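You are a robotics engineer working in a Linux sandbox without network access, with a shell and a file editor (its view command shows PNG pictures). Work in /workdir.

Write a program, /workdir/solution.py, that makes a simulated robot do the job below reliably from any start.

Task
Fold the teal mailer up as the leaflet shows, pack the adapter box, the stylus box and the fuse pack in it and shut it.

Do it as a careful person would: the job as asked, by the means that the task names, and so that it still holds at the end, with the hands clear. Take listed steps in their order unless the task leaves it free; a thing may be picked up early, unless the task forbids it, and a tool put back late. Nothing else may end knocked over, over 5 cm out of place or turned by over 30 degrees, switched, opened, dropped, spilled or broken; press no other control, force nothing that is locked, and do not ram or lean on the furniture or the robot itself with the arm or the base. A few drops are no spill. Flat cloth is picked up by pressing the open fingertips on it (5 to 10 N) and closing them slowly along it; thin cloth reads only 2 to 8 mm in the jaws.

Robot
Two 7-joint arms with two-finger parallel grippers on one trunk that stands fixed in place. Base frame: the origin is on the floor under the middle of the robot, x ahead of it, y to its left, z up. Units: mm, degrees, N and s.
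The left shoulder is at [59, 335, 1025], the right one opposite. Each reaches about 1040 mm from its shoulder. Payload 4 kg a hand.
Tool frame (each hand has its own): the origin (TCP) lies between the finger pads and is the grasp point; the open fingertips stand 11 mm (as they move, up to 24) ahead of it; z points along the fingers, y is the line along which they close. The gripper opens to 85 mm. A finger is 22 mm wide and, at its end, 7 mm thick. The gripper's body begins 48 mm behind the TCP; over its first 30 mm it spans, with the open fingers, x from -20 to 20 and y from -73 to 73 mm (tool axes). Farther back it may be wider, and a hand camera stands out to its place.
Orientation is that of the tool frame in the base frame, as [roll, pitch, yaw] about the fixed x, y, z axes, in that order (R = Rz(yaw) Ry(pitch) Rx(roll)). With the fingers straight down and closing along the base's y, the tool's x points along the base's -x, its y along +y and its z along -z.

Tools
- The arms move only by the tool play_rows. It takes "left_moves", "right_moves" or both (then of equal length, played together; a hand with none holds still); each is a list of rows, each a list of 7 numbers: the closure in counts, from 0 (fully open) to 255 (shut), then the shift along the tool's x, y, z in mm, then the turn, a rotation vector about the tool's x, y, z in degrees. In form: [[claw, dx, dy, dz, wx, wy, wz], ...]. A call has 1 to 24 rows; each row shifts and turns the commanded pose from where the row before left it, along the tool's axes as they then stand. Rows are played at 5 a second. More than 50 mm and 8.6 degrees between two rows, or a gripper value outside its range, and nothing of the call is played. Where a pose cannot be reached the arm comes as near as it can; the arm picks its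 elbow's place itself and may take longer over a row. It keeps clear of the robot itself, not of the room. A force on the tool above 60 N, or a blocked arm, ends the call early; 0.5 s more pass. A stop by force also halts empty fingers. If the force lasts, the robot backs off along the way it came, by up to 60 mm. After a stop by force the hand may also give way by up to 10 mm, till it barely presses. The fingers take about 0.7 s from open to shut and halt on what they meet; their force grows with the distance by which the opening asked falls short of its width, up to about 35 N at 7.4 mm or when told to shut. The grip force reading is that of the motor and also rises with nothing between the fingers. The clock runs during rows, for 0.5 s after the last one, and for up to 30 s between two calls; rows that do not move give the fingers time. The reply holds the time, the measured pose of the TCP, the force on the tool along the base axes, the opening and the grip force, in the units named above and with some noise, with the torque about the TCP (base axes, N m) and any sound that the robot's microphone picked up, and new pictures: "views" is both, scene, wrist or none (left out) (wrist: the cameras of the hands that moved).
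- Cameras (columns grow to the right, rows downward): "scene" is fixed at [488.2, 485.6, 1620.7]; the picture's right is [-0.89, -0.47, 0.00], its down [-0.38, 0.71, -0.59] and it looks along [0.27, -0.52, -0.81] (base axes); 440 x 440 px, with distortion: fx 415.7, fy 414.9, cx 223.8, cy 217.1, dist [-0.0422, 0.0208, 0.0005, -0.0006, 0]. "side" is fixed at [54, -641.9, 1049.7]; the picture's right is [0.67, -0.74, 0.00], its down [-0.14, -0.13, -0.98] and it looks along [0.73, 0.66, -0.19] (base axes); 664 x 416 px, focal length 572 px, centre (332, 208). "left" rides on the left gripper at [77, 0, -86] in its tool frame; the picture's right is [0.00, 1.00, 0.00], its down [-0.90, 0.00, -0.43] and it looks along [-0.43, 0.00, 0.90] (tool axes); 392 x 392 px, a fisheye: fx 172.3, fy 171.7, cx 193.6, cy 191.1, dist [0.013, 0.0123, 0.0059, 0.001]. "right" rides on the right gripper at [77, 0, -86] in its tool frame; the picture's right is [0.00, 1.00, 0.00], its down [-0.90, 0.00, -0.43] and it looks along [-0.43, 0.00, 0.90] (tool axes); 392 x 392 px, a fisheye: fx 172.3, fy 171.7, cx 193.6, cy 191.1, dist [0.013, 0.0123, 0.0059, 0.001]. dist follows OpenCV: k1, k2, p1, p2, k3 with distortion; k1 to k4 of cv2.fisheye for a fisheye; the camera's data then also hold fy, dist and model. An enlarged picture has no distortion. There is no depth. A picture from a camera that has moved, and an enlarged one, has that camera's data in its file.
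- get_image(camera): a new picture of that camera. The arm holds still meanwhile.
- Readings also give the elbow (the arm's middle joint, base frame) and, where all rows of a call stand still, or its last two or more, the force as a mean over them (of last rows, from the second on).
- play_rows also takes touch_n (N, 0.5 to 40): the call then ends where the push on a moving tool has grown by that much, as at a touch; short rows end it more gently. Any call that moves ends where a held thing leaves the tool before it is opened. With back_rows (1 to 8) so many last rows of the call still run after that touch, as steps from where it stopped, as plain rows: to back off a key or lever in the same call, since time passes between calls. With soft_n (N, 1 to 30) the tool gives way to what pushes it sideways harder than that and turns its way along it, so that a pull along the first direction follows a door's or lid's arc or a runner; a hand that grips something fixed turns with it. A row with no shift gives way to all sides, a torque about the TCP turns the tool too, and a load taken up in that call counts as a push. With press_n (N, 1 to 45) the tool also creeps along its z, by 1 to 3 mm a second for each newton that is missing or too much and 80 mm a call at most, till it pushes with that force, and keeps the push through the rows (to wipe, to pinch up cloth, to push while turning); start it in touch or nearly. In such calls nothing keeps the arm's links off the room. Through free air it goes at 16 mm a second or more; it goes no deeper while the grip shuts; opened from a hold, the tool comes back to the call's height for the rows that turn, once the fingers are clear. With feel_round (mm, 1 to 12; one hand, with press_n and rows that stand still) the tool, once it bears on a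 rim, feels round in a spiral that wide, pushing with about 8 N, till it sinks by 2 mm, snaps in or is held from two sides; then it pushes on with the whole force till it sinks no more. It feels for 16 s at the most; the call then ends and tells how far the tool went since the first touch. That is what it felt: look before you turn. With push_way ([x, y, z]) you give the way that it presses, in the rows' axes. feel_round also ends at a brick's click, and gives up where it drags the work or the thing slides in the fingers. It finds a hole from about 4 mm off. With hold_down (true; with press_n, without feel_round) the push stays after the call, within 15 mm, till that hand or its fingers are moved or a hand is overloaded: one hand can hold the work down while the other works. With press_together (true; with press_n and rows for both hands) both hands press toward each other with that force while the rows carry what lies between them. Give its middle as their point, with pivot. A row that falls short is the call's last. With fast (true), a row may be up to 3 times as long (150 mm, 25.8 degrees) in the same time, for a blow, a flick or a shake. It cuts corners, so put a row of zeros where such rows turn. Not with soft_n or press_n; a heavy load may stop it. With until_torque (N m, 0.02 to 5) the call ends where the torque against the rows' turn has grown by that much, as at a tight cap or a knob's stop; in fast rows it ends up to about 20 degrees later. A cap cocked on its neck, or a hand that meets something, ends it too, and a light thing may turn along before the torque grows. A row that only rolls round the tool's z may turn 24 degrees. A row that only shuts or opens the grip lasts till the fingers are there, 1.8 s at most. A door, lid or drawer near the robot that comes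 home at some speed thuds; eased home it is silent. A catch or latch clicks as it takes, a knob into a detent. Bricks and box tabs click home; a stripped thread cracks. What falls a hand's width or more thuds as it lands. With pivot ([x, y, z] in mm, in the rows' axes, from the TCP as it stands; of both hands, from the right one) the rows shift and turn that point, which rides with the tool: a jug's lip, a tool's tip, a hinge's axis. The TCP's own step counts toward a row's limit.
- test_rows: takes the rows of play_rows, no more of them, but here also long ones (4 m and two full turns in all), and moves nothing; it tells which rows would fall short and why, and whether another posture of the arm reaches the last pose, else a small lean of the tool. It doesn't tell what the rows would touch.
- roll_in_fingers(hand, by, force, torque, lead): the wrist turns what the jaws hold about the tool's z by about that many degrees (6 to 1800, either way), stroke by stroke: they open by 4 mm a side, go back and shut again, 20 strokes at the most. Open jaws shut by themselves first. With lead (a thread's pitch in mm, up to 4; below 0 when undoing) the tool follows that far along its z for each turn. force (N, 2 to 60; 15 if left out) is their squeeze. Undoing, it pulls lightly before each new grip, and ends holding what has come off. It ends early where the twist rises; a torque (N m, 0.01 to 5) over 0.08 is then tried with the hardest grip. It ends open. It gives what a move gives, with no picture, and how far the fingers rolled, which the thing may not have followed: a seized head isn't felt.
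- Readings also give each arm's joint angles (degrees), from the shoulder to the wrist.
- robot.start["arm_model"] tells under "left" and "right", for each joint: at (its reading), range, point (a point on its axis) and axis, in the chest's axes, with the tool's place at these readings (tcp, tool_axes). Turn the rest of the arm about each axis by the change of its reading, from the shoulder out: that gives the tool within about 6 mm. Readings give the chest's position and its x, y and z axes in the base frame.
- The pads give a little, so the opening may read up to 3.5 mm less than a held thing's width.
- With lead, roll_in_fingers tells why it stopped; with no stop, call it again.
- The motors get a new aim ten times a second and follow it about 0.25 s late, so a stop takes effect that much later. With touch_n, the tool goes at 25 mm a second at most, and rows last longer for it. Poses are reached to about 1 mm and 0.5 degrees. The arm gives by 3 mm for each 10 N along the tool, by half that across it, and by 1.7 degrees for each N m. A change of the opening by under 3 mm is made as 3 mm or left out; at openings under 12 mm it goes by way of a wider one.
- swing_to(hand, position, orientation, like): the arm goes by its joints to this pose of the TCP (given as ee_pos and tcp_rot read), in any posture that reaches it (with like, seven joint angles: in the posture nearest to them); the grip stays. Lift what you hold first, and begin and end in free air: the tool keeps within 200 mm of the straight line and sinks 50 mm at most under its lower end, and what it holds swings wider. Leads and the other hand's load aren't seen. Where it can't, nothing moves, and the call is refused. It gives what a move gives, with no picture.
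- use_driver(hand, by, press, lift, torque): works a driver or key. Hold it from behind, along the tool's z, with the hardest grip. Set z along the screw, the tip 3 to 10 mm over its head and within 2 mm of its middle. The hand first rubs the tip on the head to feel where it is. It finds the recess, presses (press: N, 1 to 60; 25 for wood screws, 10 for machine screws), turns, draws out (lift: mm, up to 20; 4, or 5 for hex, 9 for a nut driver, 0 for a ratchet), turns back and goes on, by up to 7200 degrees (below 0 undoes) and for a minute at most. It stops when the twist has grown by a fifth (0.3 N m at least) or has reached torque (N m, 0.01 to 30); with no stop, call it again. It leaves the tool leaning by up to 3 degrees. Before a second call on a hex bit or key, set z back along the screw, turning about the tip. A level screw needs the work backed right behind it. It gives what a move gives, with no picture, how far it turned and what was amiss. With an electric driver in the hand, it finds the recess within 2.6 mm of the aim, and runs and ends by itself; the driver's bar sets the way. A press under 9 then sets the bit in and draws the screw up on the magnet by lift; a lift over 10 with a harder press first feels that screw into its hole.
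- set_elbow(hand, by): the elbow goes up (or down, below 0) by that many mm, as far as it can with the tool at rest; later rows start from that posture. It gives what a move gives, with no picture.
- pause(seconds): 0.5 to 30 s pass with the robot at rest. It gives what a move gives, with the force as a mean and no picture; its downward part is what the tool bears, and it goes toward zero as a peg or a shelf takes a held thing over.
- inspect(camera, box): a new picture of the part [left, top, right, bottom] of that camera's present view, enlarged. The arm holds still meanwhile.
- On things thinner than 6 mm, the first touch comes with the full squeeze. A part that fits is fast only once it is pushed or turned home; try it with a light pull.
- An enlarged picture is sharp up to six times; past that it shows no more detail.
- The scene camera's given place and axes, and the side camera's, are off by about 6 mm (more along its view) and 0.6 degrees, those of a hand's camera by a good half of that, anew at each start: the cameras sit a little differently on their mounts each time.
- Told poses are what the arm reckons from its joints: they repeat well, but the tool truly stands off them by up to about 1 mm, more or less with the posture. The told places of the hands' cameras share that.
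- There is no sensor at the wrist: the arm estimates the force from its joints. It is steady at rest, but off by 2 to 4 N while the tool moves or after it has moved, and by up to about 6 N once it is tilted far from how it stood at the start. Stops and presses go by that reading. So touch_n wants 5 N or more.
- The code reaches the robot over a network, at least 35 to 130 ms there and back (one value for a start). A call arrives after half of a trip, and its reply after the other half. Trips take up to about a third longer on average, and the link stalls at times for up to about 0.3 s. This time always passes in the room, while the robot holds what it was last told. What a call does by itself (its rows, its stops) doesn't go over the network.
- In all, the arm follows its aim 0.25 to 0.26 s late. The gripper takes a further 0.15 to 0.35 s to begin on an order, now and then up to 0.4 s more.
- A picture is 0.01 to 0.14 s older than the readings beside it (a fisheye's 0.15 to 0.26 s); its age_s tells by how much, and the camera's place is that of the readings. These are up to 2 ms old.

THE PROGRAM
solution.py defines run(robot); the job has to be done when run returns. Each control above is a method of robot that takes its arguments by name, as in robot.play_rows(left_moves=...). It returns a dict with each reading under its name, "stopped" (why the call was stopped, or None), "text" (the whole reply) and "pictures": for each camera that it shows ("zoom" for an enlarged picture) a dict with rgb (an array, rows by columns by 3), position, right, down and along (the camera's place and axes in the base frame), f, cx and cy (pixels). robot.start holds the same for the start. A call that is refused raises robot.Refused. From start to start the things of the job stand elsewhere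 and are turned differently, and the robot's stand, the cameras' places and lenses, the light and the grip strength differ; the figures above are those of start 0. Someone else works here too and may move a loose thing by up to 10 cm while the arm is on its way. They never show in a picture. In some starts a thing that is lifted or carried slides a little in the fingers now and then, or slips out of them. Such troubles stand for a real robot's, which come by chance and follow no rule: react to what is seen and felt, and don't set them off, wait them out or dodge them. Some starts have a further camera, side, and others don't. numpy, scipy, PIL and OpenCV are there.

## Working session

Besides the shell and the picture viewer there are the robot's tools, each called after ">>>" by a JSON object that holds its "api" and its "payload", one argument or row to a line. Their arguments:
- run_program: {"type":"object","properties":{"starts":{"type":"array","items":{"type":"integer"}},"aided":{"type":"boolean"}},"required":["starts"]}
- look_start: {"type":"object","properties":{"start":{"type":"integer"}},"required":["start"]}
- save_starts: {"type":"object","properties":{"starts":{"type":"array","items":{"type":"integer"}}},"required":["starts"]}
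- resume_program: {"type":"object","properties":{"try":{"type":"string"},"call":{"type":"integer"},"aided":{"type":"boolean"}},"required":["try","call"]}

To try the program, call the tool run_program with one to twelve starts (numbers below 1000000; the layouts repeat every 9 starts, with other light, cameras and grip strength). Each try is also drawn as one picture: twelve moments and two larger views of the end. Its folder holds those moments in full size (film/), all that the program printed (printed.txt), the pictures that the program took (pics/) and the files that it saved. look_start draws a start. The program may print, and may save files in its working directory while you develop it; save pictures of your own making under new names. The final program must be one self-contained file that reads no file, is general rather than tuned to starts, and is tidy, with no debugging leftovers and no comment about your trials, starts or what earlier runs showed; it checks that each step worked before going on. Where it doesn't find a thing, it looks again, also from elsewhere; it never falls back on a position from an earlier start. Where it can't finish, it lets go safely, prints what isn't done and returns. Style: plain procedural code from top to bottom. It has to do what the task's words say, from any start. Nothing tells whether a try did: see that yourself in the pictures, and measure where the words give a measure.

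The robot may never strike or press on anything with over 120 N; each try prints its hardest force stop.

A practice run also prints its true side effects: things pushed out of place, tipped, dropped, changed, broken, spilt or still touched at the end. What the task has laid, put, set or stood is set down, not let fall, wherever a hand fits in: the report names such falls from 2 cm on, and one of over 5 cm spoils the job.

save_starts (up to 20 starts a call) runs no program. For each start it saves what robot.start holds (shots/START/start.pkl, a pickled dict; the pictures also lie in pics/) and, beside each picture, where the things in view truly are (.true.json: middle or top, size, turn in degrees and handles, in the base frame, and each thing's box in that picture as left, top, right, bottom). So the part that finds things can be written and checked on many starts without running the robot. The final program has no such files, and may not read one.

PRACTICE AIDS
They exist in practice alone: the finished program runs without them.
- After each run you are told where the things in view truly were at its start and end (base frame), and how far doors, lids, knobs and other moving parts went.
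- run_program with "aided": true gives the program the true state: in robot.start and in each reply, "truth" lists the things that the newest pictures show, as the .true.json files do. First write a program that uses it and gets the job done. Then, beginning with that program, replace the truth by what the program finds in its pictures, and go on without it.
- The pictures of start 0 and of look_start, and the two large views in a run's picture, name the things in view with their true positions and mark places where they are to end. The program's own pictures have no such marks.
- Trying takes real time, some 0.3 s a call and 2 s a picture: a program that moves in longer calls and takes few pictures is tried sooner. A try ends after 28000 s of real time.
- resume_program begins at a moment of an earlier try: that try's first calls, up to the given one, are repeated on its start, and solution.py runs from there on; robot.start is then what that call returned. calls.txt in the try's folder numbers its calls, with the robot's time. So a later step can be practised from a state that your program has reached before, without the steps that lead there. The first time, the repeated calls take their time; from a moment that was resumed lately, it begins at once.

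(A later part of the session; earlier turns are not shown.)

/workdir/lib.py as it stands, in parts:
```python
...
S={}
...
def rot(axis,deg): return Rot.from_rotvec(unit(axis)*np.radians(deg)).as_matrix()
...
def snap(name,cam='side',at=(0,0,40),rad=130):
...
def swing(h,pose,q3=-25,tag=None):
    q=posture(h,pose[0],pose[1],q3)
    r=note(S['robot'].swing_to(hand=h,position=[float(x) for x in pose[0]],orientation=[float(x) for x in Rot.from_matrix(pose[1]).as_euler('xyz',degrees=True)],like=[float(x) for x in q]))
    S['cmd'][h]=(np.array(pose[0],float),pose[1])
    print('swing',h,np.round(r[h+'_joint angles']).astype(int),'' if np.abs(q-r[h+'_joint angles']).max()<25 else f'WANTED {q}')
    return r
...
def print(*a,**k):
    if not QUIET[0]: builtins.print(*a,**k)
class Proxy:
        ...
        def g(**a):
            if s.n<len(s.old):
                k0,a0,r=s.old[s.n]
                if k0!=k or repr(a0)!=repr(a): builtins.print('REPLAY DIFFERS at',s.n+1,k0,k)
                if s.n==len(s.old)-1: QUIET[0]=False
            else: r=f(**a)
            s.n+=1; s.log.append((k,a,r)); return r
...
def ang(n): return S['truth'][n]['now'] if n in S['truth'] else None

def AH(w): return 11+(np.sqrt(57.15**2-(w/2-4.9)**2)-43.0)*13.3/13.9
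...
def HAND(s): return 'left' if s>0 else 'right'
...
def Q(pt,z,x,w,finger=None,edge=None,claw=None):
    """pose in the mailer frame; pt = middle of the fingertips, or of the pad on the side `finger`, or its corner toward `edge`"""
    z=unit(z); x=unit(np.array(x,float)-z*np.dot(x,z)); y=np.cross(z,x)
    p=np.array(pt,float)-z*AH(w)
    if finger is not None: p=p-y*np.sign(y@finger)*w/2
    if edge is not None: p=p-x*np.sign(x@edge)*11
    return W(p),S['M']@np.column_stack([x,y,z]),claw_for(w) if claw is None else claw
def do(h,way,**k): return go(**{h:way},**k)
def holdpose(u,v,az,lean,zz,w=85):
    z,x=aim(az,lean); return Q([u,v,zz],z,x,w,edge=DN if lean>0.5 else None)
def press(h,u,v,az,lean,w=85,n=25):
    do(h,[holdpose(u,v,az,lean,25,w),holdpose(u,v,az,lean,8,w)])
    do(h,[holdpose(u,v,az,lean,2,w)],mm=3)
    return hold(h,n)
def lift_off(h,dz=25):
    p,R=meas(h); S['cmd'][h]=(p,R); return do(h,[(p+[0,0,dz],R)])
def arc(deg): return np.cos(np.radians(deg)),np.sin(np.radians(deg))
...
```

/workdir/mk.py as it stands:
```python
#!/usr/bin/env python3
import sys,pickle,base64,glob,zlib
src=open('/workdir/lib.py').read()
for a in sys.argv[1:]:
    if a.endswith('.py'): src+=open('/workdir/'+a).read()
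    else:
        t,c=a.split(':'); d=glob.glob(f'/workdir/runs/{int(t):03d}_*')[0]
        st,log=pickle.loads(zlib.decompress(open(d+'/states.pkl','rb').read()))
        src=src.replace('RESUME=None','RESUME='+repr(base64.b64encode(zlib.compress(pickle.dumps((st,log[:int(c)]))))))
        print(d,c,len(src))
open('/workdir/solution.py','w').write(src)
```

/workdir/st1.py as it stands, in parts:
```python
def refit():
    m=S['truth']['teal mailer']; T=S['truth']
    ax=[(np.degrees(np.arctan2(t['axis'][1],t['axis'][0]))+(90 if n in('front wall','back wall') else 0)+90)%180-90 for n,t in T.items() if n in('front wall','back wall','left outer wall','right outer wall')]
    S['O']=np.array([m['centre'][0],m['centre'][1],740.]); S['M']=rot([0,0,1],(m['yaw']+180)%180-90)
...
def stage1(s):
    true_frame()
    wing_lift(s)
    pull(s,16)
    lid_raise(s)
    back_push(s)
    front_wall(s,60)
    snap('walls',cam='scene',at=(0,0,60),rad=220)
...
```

View /workdir/v/leaf.png

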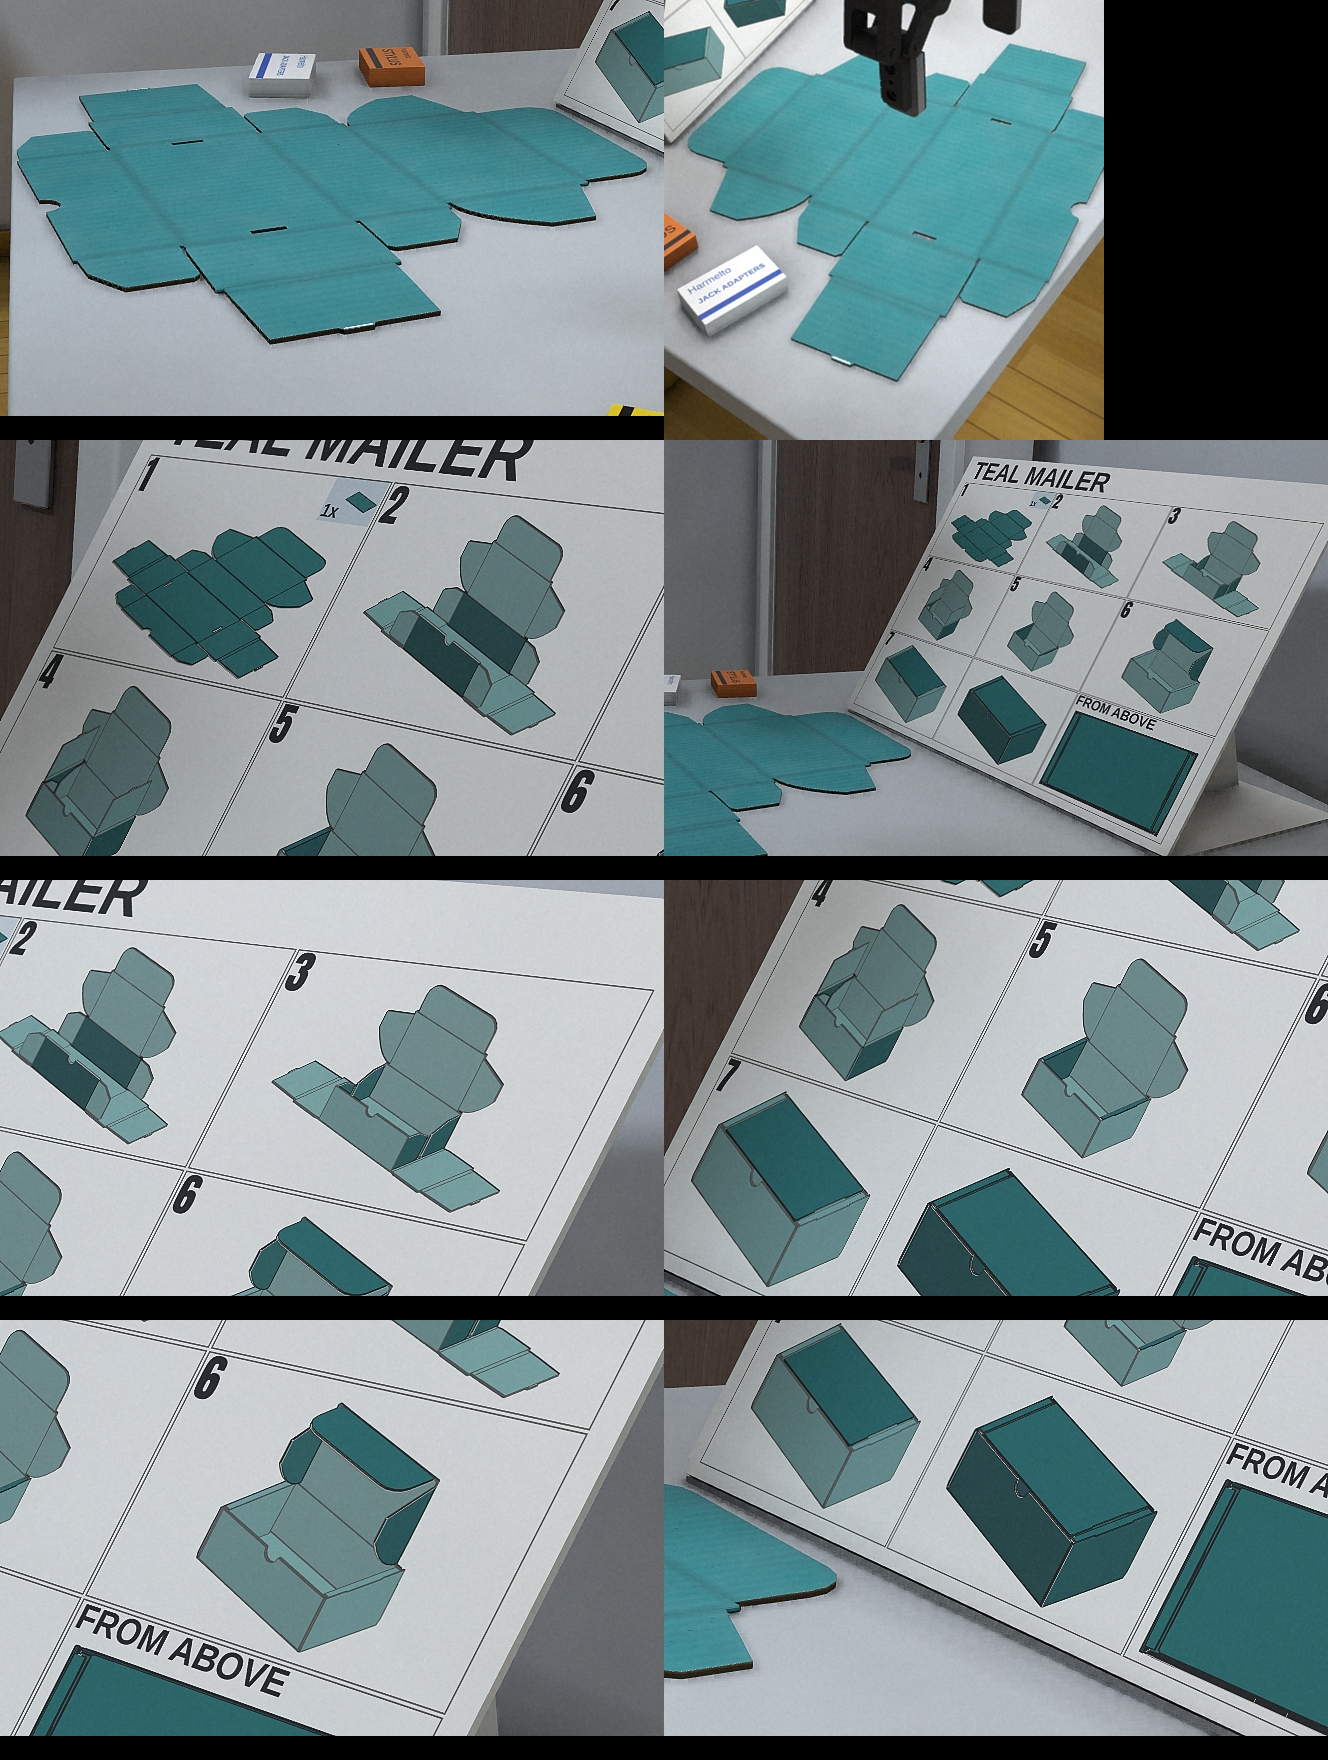

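View /workdir/v/rect.png

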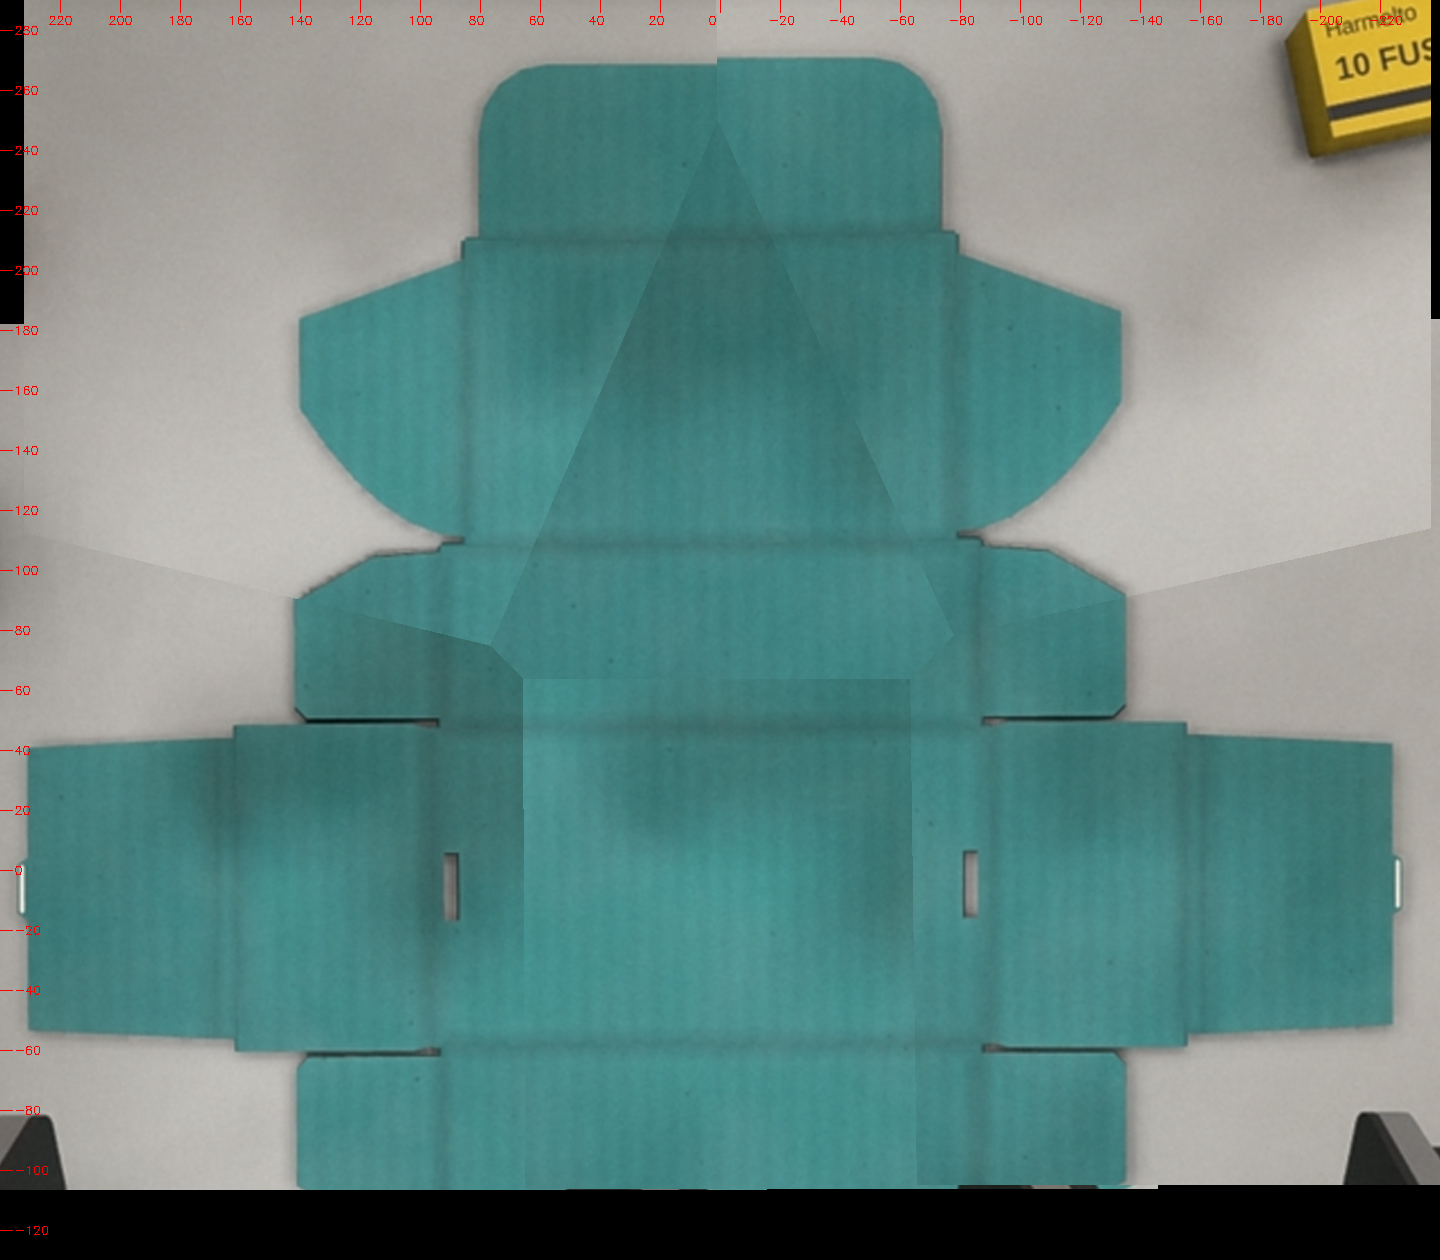

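View /workdir/v/grip.png

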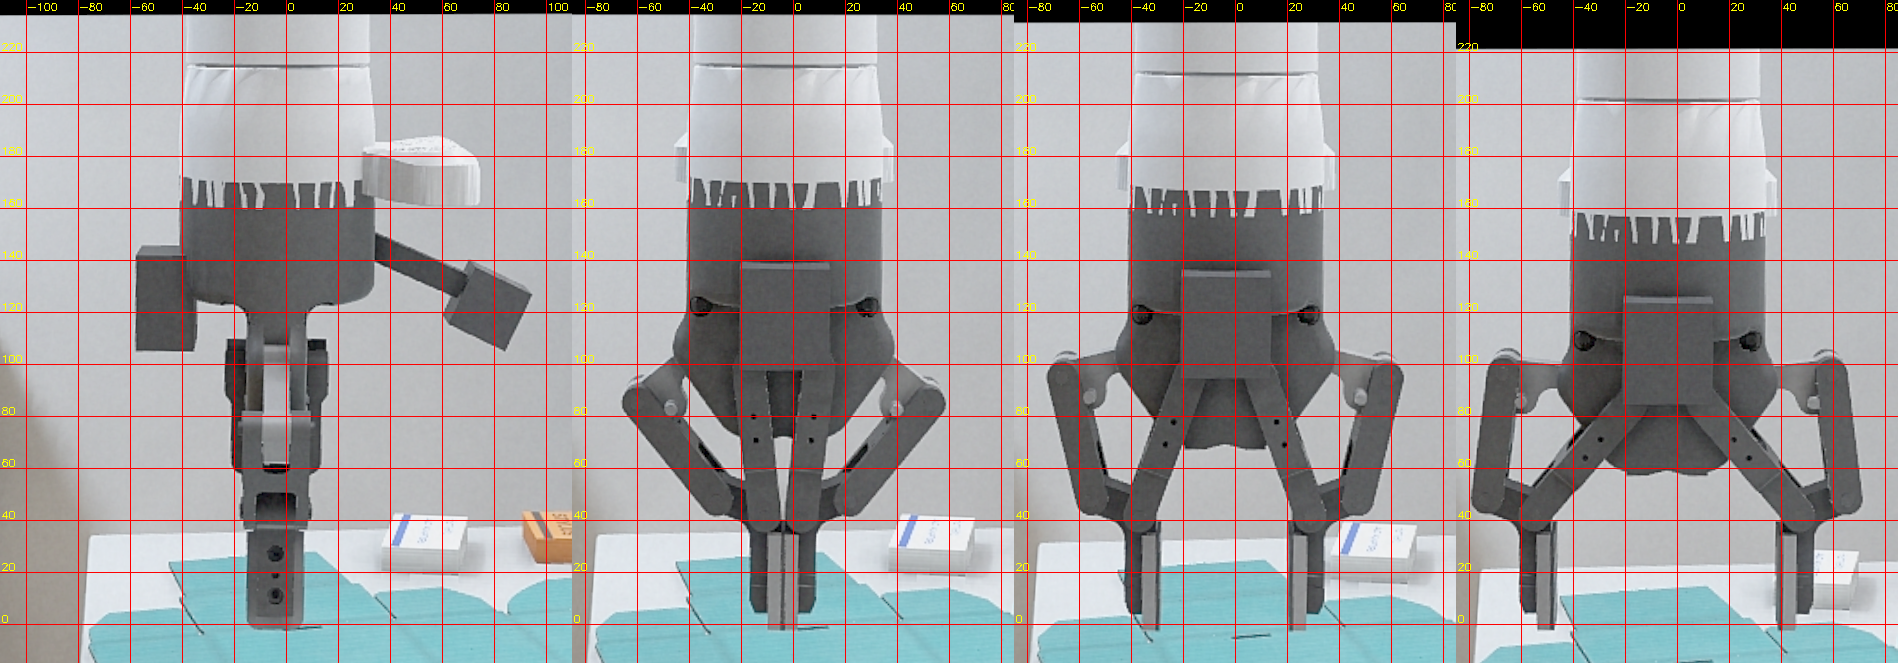

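```bash
cd /workdir; ls runs/029_start4 runs/029_start4/film; cat runs/029_start4/printed.txt | cut -c1-260; python3 -c "
import json;d=json.load(open('shots/4/pics/000_scene.true.json'))
for t in d if isinstance(d,list) else d.get('things',d): print(t)
"
```

```text
runs/029_start4:
calls.txt
film
film.png
pics
printed.txt
s01_walls.png
solution.py
states.pkl

runs/029_start4/film:
00_0s.png
01_5s.png
02_21s.png
03_28s.png
04_34s.png
05_40s.png
06_60s.png
07_67s.png
08_74s.png
09_82s.png
10_94s.png
11_94s.png
frame [612.  42. 740.] 9.8
swing right [  7  64 -25  49 -11  43  58] 
swing left [  4  58 -26  50  29  62 -37] 
#5 [hold] t=19.7 r: [168.9 -38.3  17.3] err [ 3.   1.1 -0.2] 1.0 F [-9.8 -2.1 30.4] w 85.6 | 0.0 0.1 -0.0 | [2.1 0.6 2. ] -80.0 0
#8 [in] t=24.8 l: [182.4  93.   15.7] err [0.3 7.9 0.3] 0.6 F [-1.2  9.7  2.9] w 85.6 | 0.0 0.1 -0.0 | [1.2 0.8 2. ] -80.0 0
#9 [lift] t=28.1 l: [180.6  68.3  59.5] err [-0.2  0.2  0.3] 0.2 F [-1.   2.3  1.3] w 85.1 | 22.4 0.1 -0.0 | [1.2 0.8 2. ] -80.0 0
#11 [relax] t=31.4 l: [181.3  98.4  19. ] err [0.5 0.2 1.3] 0.2 F [-0.3  2.   1.2] w 85.1 | 22.4 0.1 -0.1 | [1.2 0.8 2. ] -80.0 0
#12 [90] t=33.7 l: [180.5  42.5  33.9] err [-0.1 -0.8  0.2] 0.2 F [-0.4  2.6  1.7] w 85.1 | 86.2 0.1 -0.1 | [1.2 0.8 2. ] -80.0 0
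#13 [pinch] t=36.3 l: [177.8  83.6  44.8] err [0.4 0.8 0.3] 0.3 F [-2.1  4.7  0.8] w 3.3 | 87.4 0.1 -0.1 | [1.2 0.8 2. ] -80.0 0
#15 [pull] t=38.1 l: [164.4  84.8  44.9] err [ 3.  -0.3  0.4] 0.7 F [ 4.  -1.2  2. ] w 3.5 | 86.6 0.0 -0.0 | [-9.1 -5.5  2. ] -78.0 0
#19 [hold] t=43.9 r: [  -1.9 -145.7   16.9] err [-2.4  1.9 -0.7] 0.8 F [-7.8 -2.6 40.4] w 86.5 | 87.0 0.0 -0.0 | [-4.8  6.1  1. ] -80.0 0
#20 [roll] t=49.2 l: [ 10.1  85.5 126.8] err [1.5 0.6 1.1] 0.3 F [2.2 1.9 4.3] w 3.3 | 86.1 7.2 -0.0 | [-1.8  1.3  2. ] -79.0 0
#21 [back] t=50.9 l: [ 99.9  85.7 125.7] err [1.4 0.7 1.4] 0.2 F [2.3 3.7 4.4] w 3.3 | 86.1 5.5 45.2 | [-0.8  1.2  3. ] -79.0 1
#22 [off] t=53.2 l: [ 44.7  87.8 149.6] err [ 0.7 -0.3  0. ] 0.4 F [0.3 1.9 2.8] w 44.9 | 48.7 0.7 34.0 | [-0.8  1.2  2. ] -79.0 0
swing left [-37  64 -30  83 -59  45  40] 
#24 [under] t=61.7 l: [168.5  85.8  52.4] err [0.4 1.4 0.1] 0.1 F [-0.8  1.6  3.4] w 0.0 | 30.5 -0.3 0.1 64.3 | [ 1.  -0.2  5. ] -79.0 2
#25 [80] t=64.5 l: [76.9 75.5 55.7] err [2.1 1.7 0.3] 0.4 F [2.6 1.4 0.8] w 0.0 | 81.1 -0.2 1.2 48.9 | [ 1.  -0.2  3. ] -79.0 1
#26 [138] t=66.9 l: [34.4 34.2 58.8] err [2.5 1.2 1.5] 0.3 F [ 5.  -1.1  3.1] w 0.0 | 133.0 1.2 0.1 48.7 | [ 1.  -0.2  2. ] -79.0 0
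#27 [158] t=67.8 l: [29.4 34.3 53.9] err [6.7 2.1 9.8] 1.1 F [ 5.9  1.6 13.2] w 0.0 | 139.9 1.2 -4.6 48.7 | [ 1.  -0.2  1. ] -79.0 0
#28 [168] t=68.8 l: [27.5 34.5 51.6] err [ 7.6  2.5 15.2] 1.2 F [ 5.4  3.5 22. ] w 0.0 | 143.4 1.2 -11.9 48.7 | [ 1.  -0.2  1. ] -79.0 0
#29 [178] t=69.8 l: [26.5 34.2 48.6] err [ 8.1  2.3 20.3] 1.3 F [ 4.7  5.1 29.6] w 0.0 | 146.8 1.2 -20.2 48.7 | [ 1.  -0.2  1. ] -79.0 0
#30 [rel] t=73.7 l: [ 99.5 188.7 106. ] err [ 0.1 -0.6 -0.4] 0.1 F [-0.2 -1.1  2.1] w 0.0 | 146.8 1.2 -7.8 48.7 | [ 1.  -0.2  2. ] -79.0 0
swing left [ 45  34 -25 126  86  57 120] 
#32 [under] t=83.4 l: [-131.4   60.1  -10.8] err [-6.  -1.1 -1. ] 0.6 F [-10.7   2.2   7.2] w 0.0 | 0.0 0.0 | [0. 0. 2.] -80.0 0
#33 [up] t=84.9 l: [-128.1   60.9   24.9] err [-3.   0.3 -2.3] 0.5 F [-5.   1.   1.4] w 0.0 | 4.7 0.0 | [ 2.9 -0.6 12. ] -80.0 6
#34 [138] t=88.5 l: [-34.6 -17.9  57.1] err [-3.3  1.5 -3.1] 0.6 F [-6.1  1.9  0.5] w 0.0 | 105.8 0.0 | [29.3 -6.7 14. ] -88.0 8
#35 [158] t=89.5 l: [-22.  -18.7  46.7] err [-1.5  1.1 -0.3] 0.4 F [-5.5  2.8  3.8] w 0.0 | 130.6 -1.3 | [29.4 -5.7  6. ] -88.0 3
#36 [168] t=90.5 l: [-18.1 -18.3  41.4] err [-1.3  1.5  2.3] 0.3 F [-7.5  4.2  6.5] w 0.0 | 139.0 -8.1 | [29.4 -5.7  2. ] -88.0 0
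#37 [178] t=91.5 l: [-17.1 -18.5  39.4] err [-2.5  1.1  8.6] 0.4 F [-10.8   6.5  17.9] w 0.0 | 142.1 -10.5 | [29.4 -5.7  1. ] -88.0 0
#38 [rel] t=94.2 l: [-117.3   60.4  106.8] err [-0.2  0.4 -0.4] 0.2 F [-0.2 -0.3  1.3] w 0.0 | 75.0 -1.4 | [29.4 -5.7  5. ] -88.0 2
  angles walls {'back wall': 77, 'front wall': 75, 'left back ear': -8, 'left front ear': -1, 'left lid wing': 49, 'left outer wall': 3, 'lid': 1, 'right back ear': 20, 'right front ear': -1, 'right outer wall': 2, 'right wall top': 2} base [29.4 -5.7  5. ] -8
calls 39 real 209
{'name': 'teal mailer', 'centre': [612.0, 42.0, 741.0], 'size': [186.0, 103.0, 3.0], 'yaw': -80.0, 'tilt': 0, 'foot_top_z': [740.0, 743.0], 'box': [171, 233, 264, 311]}
{'name': 'adapter box', 'centre': [686.0, 264.0, 748.0], 'size': [72.0, 46.0, 16.0], 'yaw': -105.0, 'tilt': 0, 'foot_top_z': [740.0, 756.0], 'box': [76, 303, 132, 349]}
{'name': 'teal mailer inside', 'top': [616.0, 43.0, 743.0], 'size': [142.0, 76.0], 'yaw': -80.0}
{'name': 'stylus box', 'centre': [774.0, 272.0, 748.0], 'size': [60.0, 44.0, 16.0], 'yaw': -94.0, 'tilt': 0, 'foot_top_z': [740.0, 756.0], 'box': [39, 286, 87, 325]}
{'name': 'fuse pack', 'centre': [736.0, -339.0, 748.0], 'size': [56.0, 40.0, 16.0], 'yaw': -124.0, 'tilt': 0, 'foot_top_z': [740.0, 756.0], 'box': [251, 157, 277, 173]}
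{'name': 'teal mailer right front ear', 'centre': [550.0, -82.0, 741.0], 'handles': [[557.0, -98.0, 741.0]], 'moves': 'turns', 'axis': [-0.99, -0.17, 0.0], 'pivot': [544.0, -60.0, 741.0], 'now': -0.0, 'shut_open': [90.0, 0.0], 'box': [265, 234, 296, 255]}
{'name': 'teal mailer right wall top', 'centre': [639.0, -115.0, 741.0], 'moves': 'turns', 'axis': [-0.99, -0.17, 0.0], 'pivot': [638.0, -112.0, 741.0], 'now': -0.0, 'shut_open': [90.0, 0.0], 'box': [230, 215, 274, 229]}
{'name': 'teal mailer left inner wall', 'centre': [579.0, 233.0, 741.0], 'handles': [[575.0, 256.0, 741.0]], 'moves': 'turns', 'axis': [0.99, 0.17, 0.0], 'pivot': [584.0, 203.0, 741.0], 'now': -0.0, 'shut_open': [90.0, 0.0], 'box': [133, 321, 206, 371]}
{'name': 'teal mailer right outer wall', 'centre': [633.0, -81.0, 741.0], 'moves': 'turns', 'axis': [-0.99, -0.17, 0.0], 'pivot': [628.0, -50.0, 741.0], 'now': -0.0, 'shut_open': [90.0, 0.0], 'box': [216, 217, 275, 246]}
{'name': 'teal mailer left front ear', 'centre': [512.0, 139.0, 741.0], 'handles': [[513.0, 157.0, 741.0]], 'moves': 'turns', 'axis': [0.99, 0.17, 0.0], 'pivot': [514.0, 117.0, 741.0], 'now': -0.0, 'shut_open': [90.0, 0.0], 'box': [218, 310, 261, 339]}
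{'name': 'teal mailer right inner wall', 'centre': [645.0, -149.0, 741.0], 'handles': [[649.0, -172.0, 741.0]], 'moves': 'turns', 'axis': [-0.99, -0.17, 0.0], 'pivot': [639.0, -118.0, 741.0], 'now': -0.0, 'shut_open': [90.0, 0.0], 'box': [231, 202, 281, 227]}
{'name': 'teal mailer left wall top', 'centre': [585.0, 200.0, 741.0], 'moves': 'turns', 'axis': [0.99, 0.17, 0.0], 'pivot': [585.0, 196.0, 741.0], 'now': -0.0, 'shut_open': [90.0, 0.0], 'box': [152, 318, 208, 341]}
{'name': 'teal mailer left outer wall', 'centre': [591.0, 166.0, 741.0], 'moves': 'turns', 'axis': [0.99, 0.17, 0.0], 'pivot': [596.0, 134.0, 741.0], 'now': -0.0, 'shut_open': [90.0, 0.0], 'box': [152, 292, 226, 339]}
{'name': 'teal mailer front wall', 'centre': [530.0, 28.0, 741.0], 'moves': 'turns', 'axis': [-0.17, 0.99, 0.0], 'pivot': [561.0, 34.0, 741.0], 'now': 0.0, 'shut_open': [90.0, 0.0], 'box': [227, 247, 294, 322]}
{'name': 'teal mailer right back ear', 'centre': [711.0, -55.0, 741.0], 'handles': [[710.0, -72.0, 741.0]], 'moves': 'turns', 'axis': [-0.99, -0.17, 0.0], 'pivot': [710.0, -32.0, 741.0], 'now': 0.0, 'shut_open': [90.0, 0.0], 'box': [201, 216, 223, 234]}
{'name': 'teal mailer left back ear', 'centre': [673.0, 167.0, 741.0], 'handles': [[667.0, 183.0, 741.0]], 'moves': 'turns', 'axis': [0.99, 0.17, 0.0], 'pivot': [679.0, 145.0, 741.0], 'now': 0.0, 'shut_open': [90.0, 0.0], 'box': [136, 282, 171, 309]}
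```

```bash
cd /workdir; cat > geo.py <<'EOF'
# offline clearance checker, mailer frame
import numpy as np, cv2
exec(open('/workdir/lib.py').read().split('import time, copy')[0]); exec('def AH'+open('/workdir/lib.py').read().split('def AH')[1])
S['O']=np.zeros(3); S['M']=np.eye(3)
def rect(u0,u1,v0,v1): return [(u0,v0),(u1,v0),(u1,v1),(u0,v1)]
PAN={'base':(None,None,None,rect(-51.5,51.5,-93.5,93.5)),
 'front':('base',(-51.5,0),V,rect(-114.5,-51.5,-90,90)),'back':('base',(51.5,0),-V,rect(51.5,114.5,-90,90)),
 'lid':('back',(114.5,0),-V,rect(114.5,214,-81.5,81.5)),
 'tuck':('lid',(214,0),-V,[(214,-76),(249,-76),(264.5,-69.5),(271,-54),(271,54),(264.5,69.5),(249,76),(214,76)])}
for s,n in ((1,'L'),(-1,'R')):
    m=lambda P:[(u,s*v) for u,v in P]
    ear=[(55,90),(55,132),(58,136),(93,136),(109,110),(110,90)]
    PAN['wing'+n]=('lid',(0,81.5*s),s*U,m([(116,81.5),(120,97),(135,116),(158,135),(188,135),(206,81.5)]))
    PAN['bear'+n]=('back',(0,90*s),s*U,m(ear)); PAN['fear'+n]=('front',(0,90*s),s*U,m([(-u,v) for u,v in ear]))
    PAN['outer'+n]=('base',(0,93.5*s),s*U,m(rect(-53,53,93.5,156.5)))
    PAN['top'+n]=('outer'+n,(0,156.5*s),s*U,m(rect(-49,49,156.5,163.5)))
    PAN['inner'+n]=('top'+n,(0,163.5*s),s*U,m([(-49,163.5),(49,163.5),(46,224),(-46,224)]))
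def place(n,X,A):
    while PAN[n][0]:
        par,c,ax,_=PAN[n]; c=np.array([*c,1.5]); X=(X-c)@rot(ax,A.get(n,A.get(n[:-1],0))).T+c; n=par
    return X
def fill(P,st):
    P=np.array(P,float); lo,hi=P.min(0),P.max(0)
    G=np.stack(np.meshgrid(np.arange(lo[0],hi[0],st),np.arange(lo[1],hi[1],st)),-1).reshape(-1,2)
    G=G[d2(G,P)<0]
    E=[a+(b-a)*t for a,b in zip(P,np.roll(P,-1,0)) for t in np.arange(0,1,st/2/np.linalg.norm(b-a))]
    return np.vstack([G,E])
def d2(X,P):
    a=P; e=np.roll(P,-1,0)-P; r=X[:,None]-a
    t=np.clip((r*e).sum(-1)/(e*e).sum(-1),0,1); d=np.linalg.norm(r-t[...,None]*e,axis=-1).min(1)
    c=e[:,0]*r[...,1]-e[:,1]*r[...,0]
    return np.where((c>=0).all(1)|(c<=0).all(1),-d,d)
PTS={n:np.c_[(g:=fill(p[3],3)),np.full(len(g),1.5)] for n,p in PAN.items()}
def parts(w):
    t=AH(w); k=np.interp(w,[0,49,85],[62,68,74]); kz=np.interp(w,[0,49,85],[-64,-78,-89]); out=[]
    for sg,n in ((1,'+'),(-1,'-')):
        f=lambda P:np.array([(sg*y,z) for y,z in P],float); h=w/2
        out+=[('pad'+n,-11,11,f([(h,t),(h+7,t),(h+7,t-37),(h,t-37)])),
          ('fing'+n,-11,11,f([(h+7,t-6),(h+13,t-7),(h+13,t-40),(h+7,t-40)])),
          ('joint'+n,-13.5,13.5,f([(h+1,t-38),(h+14,t-36),(h+29,t-44),(h+32,t-51),(h+1,t-52)])),
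          ('olink'+n,-13.5,13.5,f([(h+32,t-50),(k,kz),(k-8,kz-8),(35,-82),(h+18,t-52)])),
          ('ilink'+n,-19,19,f([(h+1+(6-h)*.3,t-58),(h+14+(6-h)*.3,t-58),(19,-86),(6,-86)]))]
    B=lambda y,z0,z1:np.array([(-y,z0),(y,z0),(y,z1),(-y,z1)],float)
    out+=[('palm',-15,15,np.array([(-18,-49),(18,-49),(42,-80),(38,-101),(-38,-101),(-42,-80)],float)),
      ('body',-37.5,37.5,B(22,-101,-200)),('body2',-22,22,B(37.5,-101,-200)),('arm',-40,40,B(40,-200,-330)),
      ('block',-54,-32,B(15,-83,-123)),('cam',40,98,B(14,-83,-125)),('module',35,78,B(45,-139,-166))]
    return out
def width(pose): return (255-pose[2])/3
def dist(pose,X):
    L=(X-pose[0])@pose[1]; out={}
    for n,x0,x1,P in parts(width(pose)):
        dx=np.maximum(x0-L[:,0],L[:,0]-x1); dy=d2(L[:,1:],P)
        out[n]=np.where((dx<0)&(dy<0),np.maximum(dx,dy),np.hypot(np.maximum(dx,0),np.maximum(dy,0))).min()
    return out
def cloud(pose):
    C=[np.c_[np.full(len(g),x),g] for n,x0,x1,P in parts(width(pose)) for g in [fill(P,10)] for x in np.linspace(x0,x1,4)]
    return np.vstack(C)@pose[1].T+pose[0]
def chk(tag,pose,A,other=None,lim=6,skip=()):
    o=[]
    for n in PAN:
        if n in skip: continue
        d=dist(pose,place(n,PTS[n],A)); k=min(d,key=d.get)
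        if d[k]-1.5<lim: o.append(f'{n}:{k} {d[k]-1.5:.0f}')
    low=min((((np.array([(x,y,z) for x in (x0,x1) for y,z in P])@pose[1].T+pose[0])[:,2].min(),n) for n,x0,x1,P in parts(width(pose)) if n[:3] not in('pad','fin')))
    if low[0]<22: o.append(f'low:{low[1]} {low[0]:.0f}')
    if other is not None:
        d=dist(pose,cloud(other)); k=min(d,key=d.get)
        if d[k]<40: o.append(f'HAND:{k} {d[k]:.0f}')
    print(tag,'; '.join(o))
def draw(A,poses=(),az=215,el=30,size=420,sc=1.1,at=(0,0,70)):
    a,e=np.radians(az),np.radians(el); c=np.array([np.cos(a)*np.cos(e),np.sin(a)*np.cos(e),np.sin(e)]); r=np.array([-np.sin(a),np.cos(a),0]); up=np.cross(c,r)
    F=[(place(n,np.c_[np.array(p[3],float),np.full(len(p[3]),1.5)],A),(60,170,160)) for n,p in PAN.items()]
    for po,col in zip(poses,((200,120,60),(120,120,220),(200,200,80))):
        for n,x0,x1,P in parts(width(po)):
            a0,a1=[np.c_[np.full(len(P),x),P]@po[1].T+po[0] for x in (x0,x1)]
            F+=[(a0,col),(a1,col)]+[(np.array([a0[i-1],a0[i],a1[i],a1[i-1]]),col) for i in range(len(P))]
    img=np.full((size,size,3),235,np.uint8); Z=np.full((size,size),-1e9); yy,xx=np.mgrid[:size,:size]
    for X,col in F:
        X=X-at; q=np.c_[size/2+X@r*sc,size/2-X@up*sc,X@c*sc]; n=np.cross(q[1]-q[0],q[2]-q[1]); n/=np.linalg.norm(n)+1e-9
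        if abs(n[2])<1e-3: continue
        m=np.zeros((size,size),np.uint8); pp=np.round(q[:,:2]).astype(np.int32); cv2.fillPoly(m,[pp],1); cv2.polylines(m,[pp],True,2)
        z=np.clip(q[0,2]-((xx-q[0,0])*n[0]+(yy-q[0,1])*n[1])/n[2],q[:,2].min(),q[:,2].max()); k=(m>0)&(z>Z-0.5); Z[k]=z[k]
        img[k]=np.array(col)*(0.6+0.4*abs(n[2])); img[k&(m==2)]=np.array(col)*.4
    return img
def sheet(ims,cols=3):
    while len(ims)%cols: ims.append(ims[0]*0)
    Image.fromarray(np.vstack([np.hstack(ims[i:i+cols]) for i in range(0,len(ims),cols)])).save('/workdir/v/g.png')
EOF
cat > ears.py <<'EOF'
def wall_axes(f,th):
    c,sn=arc(th); return np.array([f*51.5,0,1.5]),np.array([f*c,0,sn]),np.array([-f*sn,0,c])
def ear_pose(s,f,th,a,b,e,psi,el):
    """closed fingertips at a outward of the ear's hinge, b inside the wall, e up the wall"""
    o,E,N=wall_axes(f,th); c,sn=arc(psi); ce,se=arc(el)
    z=(-s*V*c-N*sn)*ce-E*se
    return Q(o+s*V*(90+a)+N*b+E*e,z,E,0)
def ear_way(s,f,th):
    psi,el,e=((20,35),22,30) if f>0 else ((-5,5),40,34)
    P=[(60,-25,0),(22,-25,0),(22,0,0),(20,18,.2),(10,30,.4),(-4,34,.7),(-18,29,1),(-27,21,1),(-30,15,1)]
    return [ear_pose(s,f,th,a,b,e,psi[0]+(psi[1]-psi[0])*k,el) for a,b,k in P]
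EOF
cat > t1.py <<'EOF'
from geo import *
exec(open('ears.py').read())
A={'front':75,'back':77}
for f,n in ((1,'bearR'),(-1,'fearR')):
    B=dict(A)
    if f<0: B['bearR']=85
    al=0
    for i,p in enumerate(ear_way(-1,f,76)):
        while al<180 and min(dist(p,place(n,PTS[n],{**B,n:al})).values())<1.5 or (i>1 and al<180 and any(min(dist(p,place(n,PTS[n],{**B,n:al+k})).values())<1.5 for k in (15,30))): al+=2
        chk(f'{n} {i} ear {al}',p,{**B,n:al},lim=9)
EOF
python3 t1.py
```

```text
bearR 0 ear 0 low:block 21
bearR 1 ear 0 bearR:fing- 1; low:block 21
bearR 2 ear 36 bearR:fing- 1
bearR 3 ear 64 bearR:fing- 1
bearR 4 ear 88 bearR:pad- 1
bearR 5 ear 108 bearR:pad- 0
bearR 6 ear 134 bearR:pad+ 1
bearR 7 ear 158 bearR:pad+ 0
bearR 8 ear 170 back:fing+ 4; bearR:fing+ 0
fearR 0 ear 0 
fearR 1 ear 0 
fearR 2 ear 38 fearR:fing+ 1
fearR 3 ear 64 fearR:pad+ 0
fearR 4 ear 88 fearR:pad+ 1
fearR 5 ear 114 fearR:pad- 1
fearR 6 ear 142 fearR:fing- 0
fearR 7 ear 166 front:joint- 2; fearR:fing- 0
fearR 8 ear 180 front:joint- -3; fearR:joint- -1
```

```bash
cd /workdir; cat > ears.py <<'EOF'
def wall_axes(f,th):
    c,sn=arc(th); return np.array([f*51.5,0,1.5]),np.array([f*c,0,sn]),np.array([-f*sn,0,c])
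def ear_pose(s,f,th,a,b,e,psi,el):
    """closed fingertips at a outward of the ear's hinge, b inside the wall, e up the wall"""
    o,E,N=wall_axes(f,th); c,sn=arc(psi); ce,se=arc(el)
    z=(-s*V*c-N*sn)*ce-E*se
    return Q(o+s*V*(90+a)+N*b+E*e,z,E,0)
def ear_way(s,f,th):
    psi,el,e=((20,35),22,32) if f>0 else ((-5,10),40,34)
    P=[(60,-25,0),(22,-25,0),(22,0,0),(20,18,.2),(10,30,.4),(-4,34,.7),(-18,29,1),(-27,19,1) if f>0 else (-22,24,1)]
    return [ear_pose(s,f,th,a,b,e,psi[0]+(psi[1]-psi[0])*k,el) for a,b,k in P]
def up(p,dz,back=0): return (p[0]+[0,0,dz]-p[1][:,2]*back,)+tuple(p[1:])
def ear(s,f,first=False):
    a=HAND(s); wall='back wall' if f>0 else 'front wall'; n=a+(' back ear' if f>0 else ' front ear'); S['watch']=[n,wall]
    way=ear_way(s,f,ang(wall))
    if first: swing(a,up(way[0],50,40))
    else: do(a,[up(way[0],60,30)])
    do(a,way[:2],tag='at')
    do(a,way[2:6],mm=10,tag='110')
    do(a,way[6:],mm=8,tag='full')
    do(a,[way[6],way[5],way[4],up(way[4],10,50),up(way[4],60,70)],mm=20,tag='rest')
EOF
cat > e12.py <<'EOF'
def main(robot):
    stage1(1)
    lift_off('right',60); refit()
    do('right',[(S['cmd']['right'][0]+[0,-80,60],S['cmd']['right'][1],255)])
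    for s in (-1,1):
        b=HAND(-s)
        swing(b,holdpose(0,-160*s,90*s,30,130)); do(b,[holdpose(0,-160*s,90*s,30,60)])
        press(b,0,-160*s,90*s,30,n=35); refit()
        ear(s,1,True); ear(s,-1)
        snap('ears',cam='scene',at=(0,0,60),rad=170)
        lift_off(b,60); do(b,[(S['cmd'][b][0]+[0,-60*s,60],S['cmd'][b][1],255)])
    snap('ears',cam='side',at=(0,0,60),rad=130)
EOF
./mk.py st1.py ears.py e12.py 29:39
```

```text
/workdir/runs/029_start4 39 2218495
```

>>> {"api": "resume_program", "payload": {
  "try": "029_start4",
  "call": 39,
  "aided": true
}}

```text
start 4: the program ran to its end; ended at 169 s after 39 calls; force stops 0; side effects: none; picture: runs/030_start4/film.png
truly, at the start (base frame, mm): teal mailer middle [612.0, 42.0, 741.0], turned -80.0 degrees; adapter box middle [686.0, 264.0, 748.0], turned -105.0 degrees; teal mailer inside top [616.0, 43.0, 743.0], turned -80.0 degrees; stylus box middle [774.0, 272.0, 748.0], turned -94.0 degrees; fuse pack middle [736.0, -339.0, 748.0], turned -124.0 degrees; teal mailer right front ear middle [550.0, -82.0, 741.0], turned to -0.0 degrees (shut 90.0, open 0.0); teal mailer right wall top middle [639.0, -115.0, 741.0], turned to -0.0 degrees (shut 90.0, open 0.0); teal mailer left inner wall middle [579.0, 233.0, 741.0], turned to -0.0 degrees (shut 90.0, open 0.0); teal mailer right outer wall middle [633.0, -81.0, 741.0], turned to -0.0 degrees (shut 90.0, open 0.0); teal mailer left front ear middle [512.0, 139.0, 741.0], turned to -0.0 degrees (shut 90.0, open 0.0); teal mailer right inner wall middle [645.0, -149.0, 741.0], turned to -0.0 degrees (shut 90.0, open 0.0); teal mailer left wall top middle [585.0, 200.0, 741.0], turned to -0.0 degrees (shut 90.0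, open 0.0); teal mailer left outer wall middle [591.0, 166.0, 741.0], turned to -0.0 degrees (shut 90.0, open 0.0); teal mailer front wall middle [530.0, 28.0, 741.0], turned to 0.0 degrees (shut 90.0, open 0.0); teal mailer right back ear middle [711.0, -55.0, 741.0], turned to 0.0 degrees (shut 90.0, open 0.0); teal mailer left back ear middle [673.0, 167.0, 741.0], turned to 0.0 degrees (shut 90.0, open 0.0)
truly, at the end (base frame, mm): teal mailer middle [606.0, 44.0, 742.0], turned -78.0 degrees; adapter box middle [688.0, 282.0, 748.0], turned -106.0 degrees; teal mailer inside top [610.0, 45.0, 743.0], turned -78.0 degrees; stylus box middle [774.0, 272.0, 748.0], turned -94.0 degrees; fuse pack middle [736.0, -339.0, 748.0], turned -124.0 degrees; teal mailer left lid wing middle [649.0, 152.0, 855.0], turned to 48.8 degrees (shut 90.0, open 0.0); teal mailer right inner wall middle [644.0, -146.0, 742.0], turned to 0.6 degrees (shut 90.0, open 0.0); teal mailer right wall top middle [638.0, -113.0, 742.0], turned to -0.6 degrees (shut 90.0, open 0.0); teal mailer right front ear middle [575.0, -76.0, 772.0], turned to 15.4 degrees (shut 90.0, open 0.0); teal mailer right outer wall middle [631.0, -78.0, 742.0], turned to 0.0 degrees (shut 90.0, open 0.0); teal mailer left back ear middle [631.0, 161.0, 774.0], turned to 31.7 degrees (shut 90.0, open 0.0); teal mailer left inner wall middle [567.0, 233.0, 749.0], turned to 10.6 degrees (shut 90.0, open 0.0); teal mailer right lid wing middle [706.0, -43.0, 850.0], turned to 0.2 degrees (shut 90.0, open 0.0); teal mailer right back ear middle [662.0, -42.0, 776.0], turned to 75.4 degrees (shut 90.0, open 0.0); teal mailer left wall top middle [574.0, 201.0, 742.0], turned to 3.6 degrees (shut 90.0, open 0.0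); teal mailer left front ear middle [524.0, 142.0, 770.0], turned to -1.3 degrees (shut 90.0, open 0.0)
truly, parts that move: teal mailer right front ear turns from 90 (shut) to 0 (open) degrees: -0 at the start, -10 to 34.8 on the way, 15.4 at the end; teal mailer right wall top turns from 90 (shut) to 0 (open) degrees: -0 at the start, -0.6 to 3.6 on the way, -0.6 at the end; teal mailer left inner wall turns from 90 (shut) to 0 (open) degrees: -0 at the start, -0 to 23.8 on the way, 10.6 at the end; teal mailer right outer wall turns from 90 (shut) to 0 (open) degrees: -0 at the start, -11.6 to 7.6 on the way, 0 at the end; teal mailer left front ear turns from 90 (shut) to 0 (open) degrees: -0 at the start, -10.5 to -0 on the way, -1.3 at the end; teal mailer right inner wall turns from 90 (shut) to 0 (open) degrees: -0 at the start, -0 to 3.1 on the way, 0.6 at the end; teal mailer left wall top turns from 90 (shut) to 0 (open) degrees: -0 at the start, -0 to 15.4 on the way, 3.6 at the end; teal mailer left outer wall turns from 90 (shut) to 0 (open) degrees: -0 at the start, -0.3 to 6.9 on the way, 0 at the end
9.2 -111.6   58.9] err [ 0.6 -7.1  0.1] 0.5 F [ -3.7 -10.2   3.6] w 0.0 | 34.8 108.6 | [9.9 3.3 7. ] -89.0 3
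#55 [full] t=131.7 r: [-39.4 -85.7  57. ] err [-1.1  0.7  0.4] 0.3 F [-1.   0.4  1.4] w 0.0 | 15.0 100.6 | [13.9  4.5  2. ] -88.0 0
#56 [rest] t=135.0 r: [ -46.6 -171.5  160.6] err [-0.3  0.7 -0.4] 0.1 F [1.  0.2 1.5] w 0.0 | 15.4 75.0 | [14.9  4.5  2. ] -87.0 0
  angles ears {'back wall': 64, 'front wall': 75, 'left back ear': -6, 'left front ear': -1, 'left inner wall': 21, 'left lid wing': 48, 'left wall top': 5, 'right back ear': 76, 'right front ear': 15, 'right inner wall': 1, 'right wall top': 1} base [14.9  4.5  2. ] -87.0 0
swing right [ -8  47 -26  80 -14  51  87] 
#64 [hold] t=146.1 r: [   2.9 -155.1   14.9] err [ 2.9  0.8 -2.2] 0.8 F [-6.2 -3.3 35.8] w 86.5 | 15.4 74.9 | [14.9  3.5  2. ] -87.0 0
swing left [-30  70 -26  63 -40  66  92] 
#66 [at] t=149.6 l: [ 84.9 133.7  31.2] err [-0.3  0.5  0.5] 0.2 F [-0.7 -0.2  1.2] w 0.0 | -3.4 66.1 | [-1.   0.1  3. ] -87.0 1
#67 [110] t=152.0 l: [ 30.  109.8  59.7] err [0.8 4.4 1.2] 0.4 F [2.2 4.4 3.4] w 0.0 | 41.2 89.3 | [-19.2  -4.   13. ] -81.0 7
#68 [full] t=153.4 l: [41.3 88.4 55.3] err [-0.2  6.9  2.8] 0.2 F [-2.7  8.1  5.5] w 0.0 | 66.7 86.4 | [-24.3  -5.7  11. ] -80.0 6
#69 [rest] t=156.7 l: [ 19.5 178.1 151.9] err [-0.5 -0.5 -0.3] 0.2 F [-1.1 -1.6  3.1] w 0.0 | 31.7 86.4 | [-27.3  -5.6   2. ] -79.0 0
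#71 [at] t=159.9 l: [-91.4 130.4  41. ] err [-0.7 -0.2 -1. ] 0.1 F [-0.6 -1.9  1.8] w 0.0 | -1.3 74.1 | [-27.3  -5.6   2. ] -79.0 0
#72 [110] t=162.5 l: [-30.3 104.   59.3] err [ 0.4 -0.5  0.3] 0.2 F [-0.9 -2.1  1.4] w 0.0 | -1.3 74.1 | [-27.3  -5.6   2. ] -78.0 0
#73 [full] t=163.7 l: [-38.6  85.5  56.9] err [ 0.4 -0.8  0.2] 0.4 F [-1.1 -1.1  2.6] w 0.0 | -1.3 74.1 | [-27.3  -5.6   3. ] -78.0 1
#74 [rest] t=166.3 l: [-47.8 171.8 161.5] err [-0.4 -0.4  0.4] 0.3 F [-0.  -0.9  3. ] w 0.0 | -1.3 74.1 | [-27.3  -5.6   2. ] -78.0 0
  angles ears {'back wall': 86, 'front wall': 74, 'left back ear': 32, 'left front ear': -1, 'left inner wall': 11, 'left lid wing': 49, 'left wall top': 4, 'right back ear': 75, 'right front ear': 15, 'right inner wall': 1, 'right wall top': -1} base [-27.3  -5.6   2. ] -78.0 0
  angles ears {'back wall': 86, 'front wall': 74, 'left back ear': 32, 'left front ear': -1, 'left inner wall': 11, 'left lid wing': 49, 'left wall top': 4, 'right back ear': 75, 'right front ear': 15, 'right inner wall': 1, 'right wall top': -1} base [-27.3  -5.6   2. ] -78.0 0
calls 78 real 109
```

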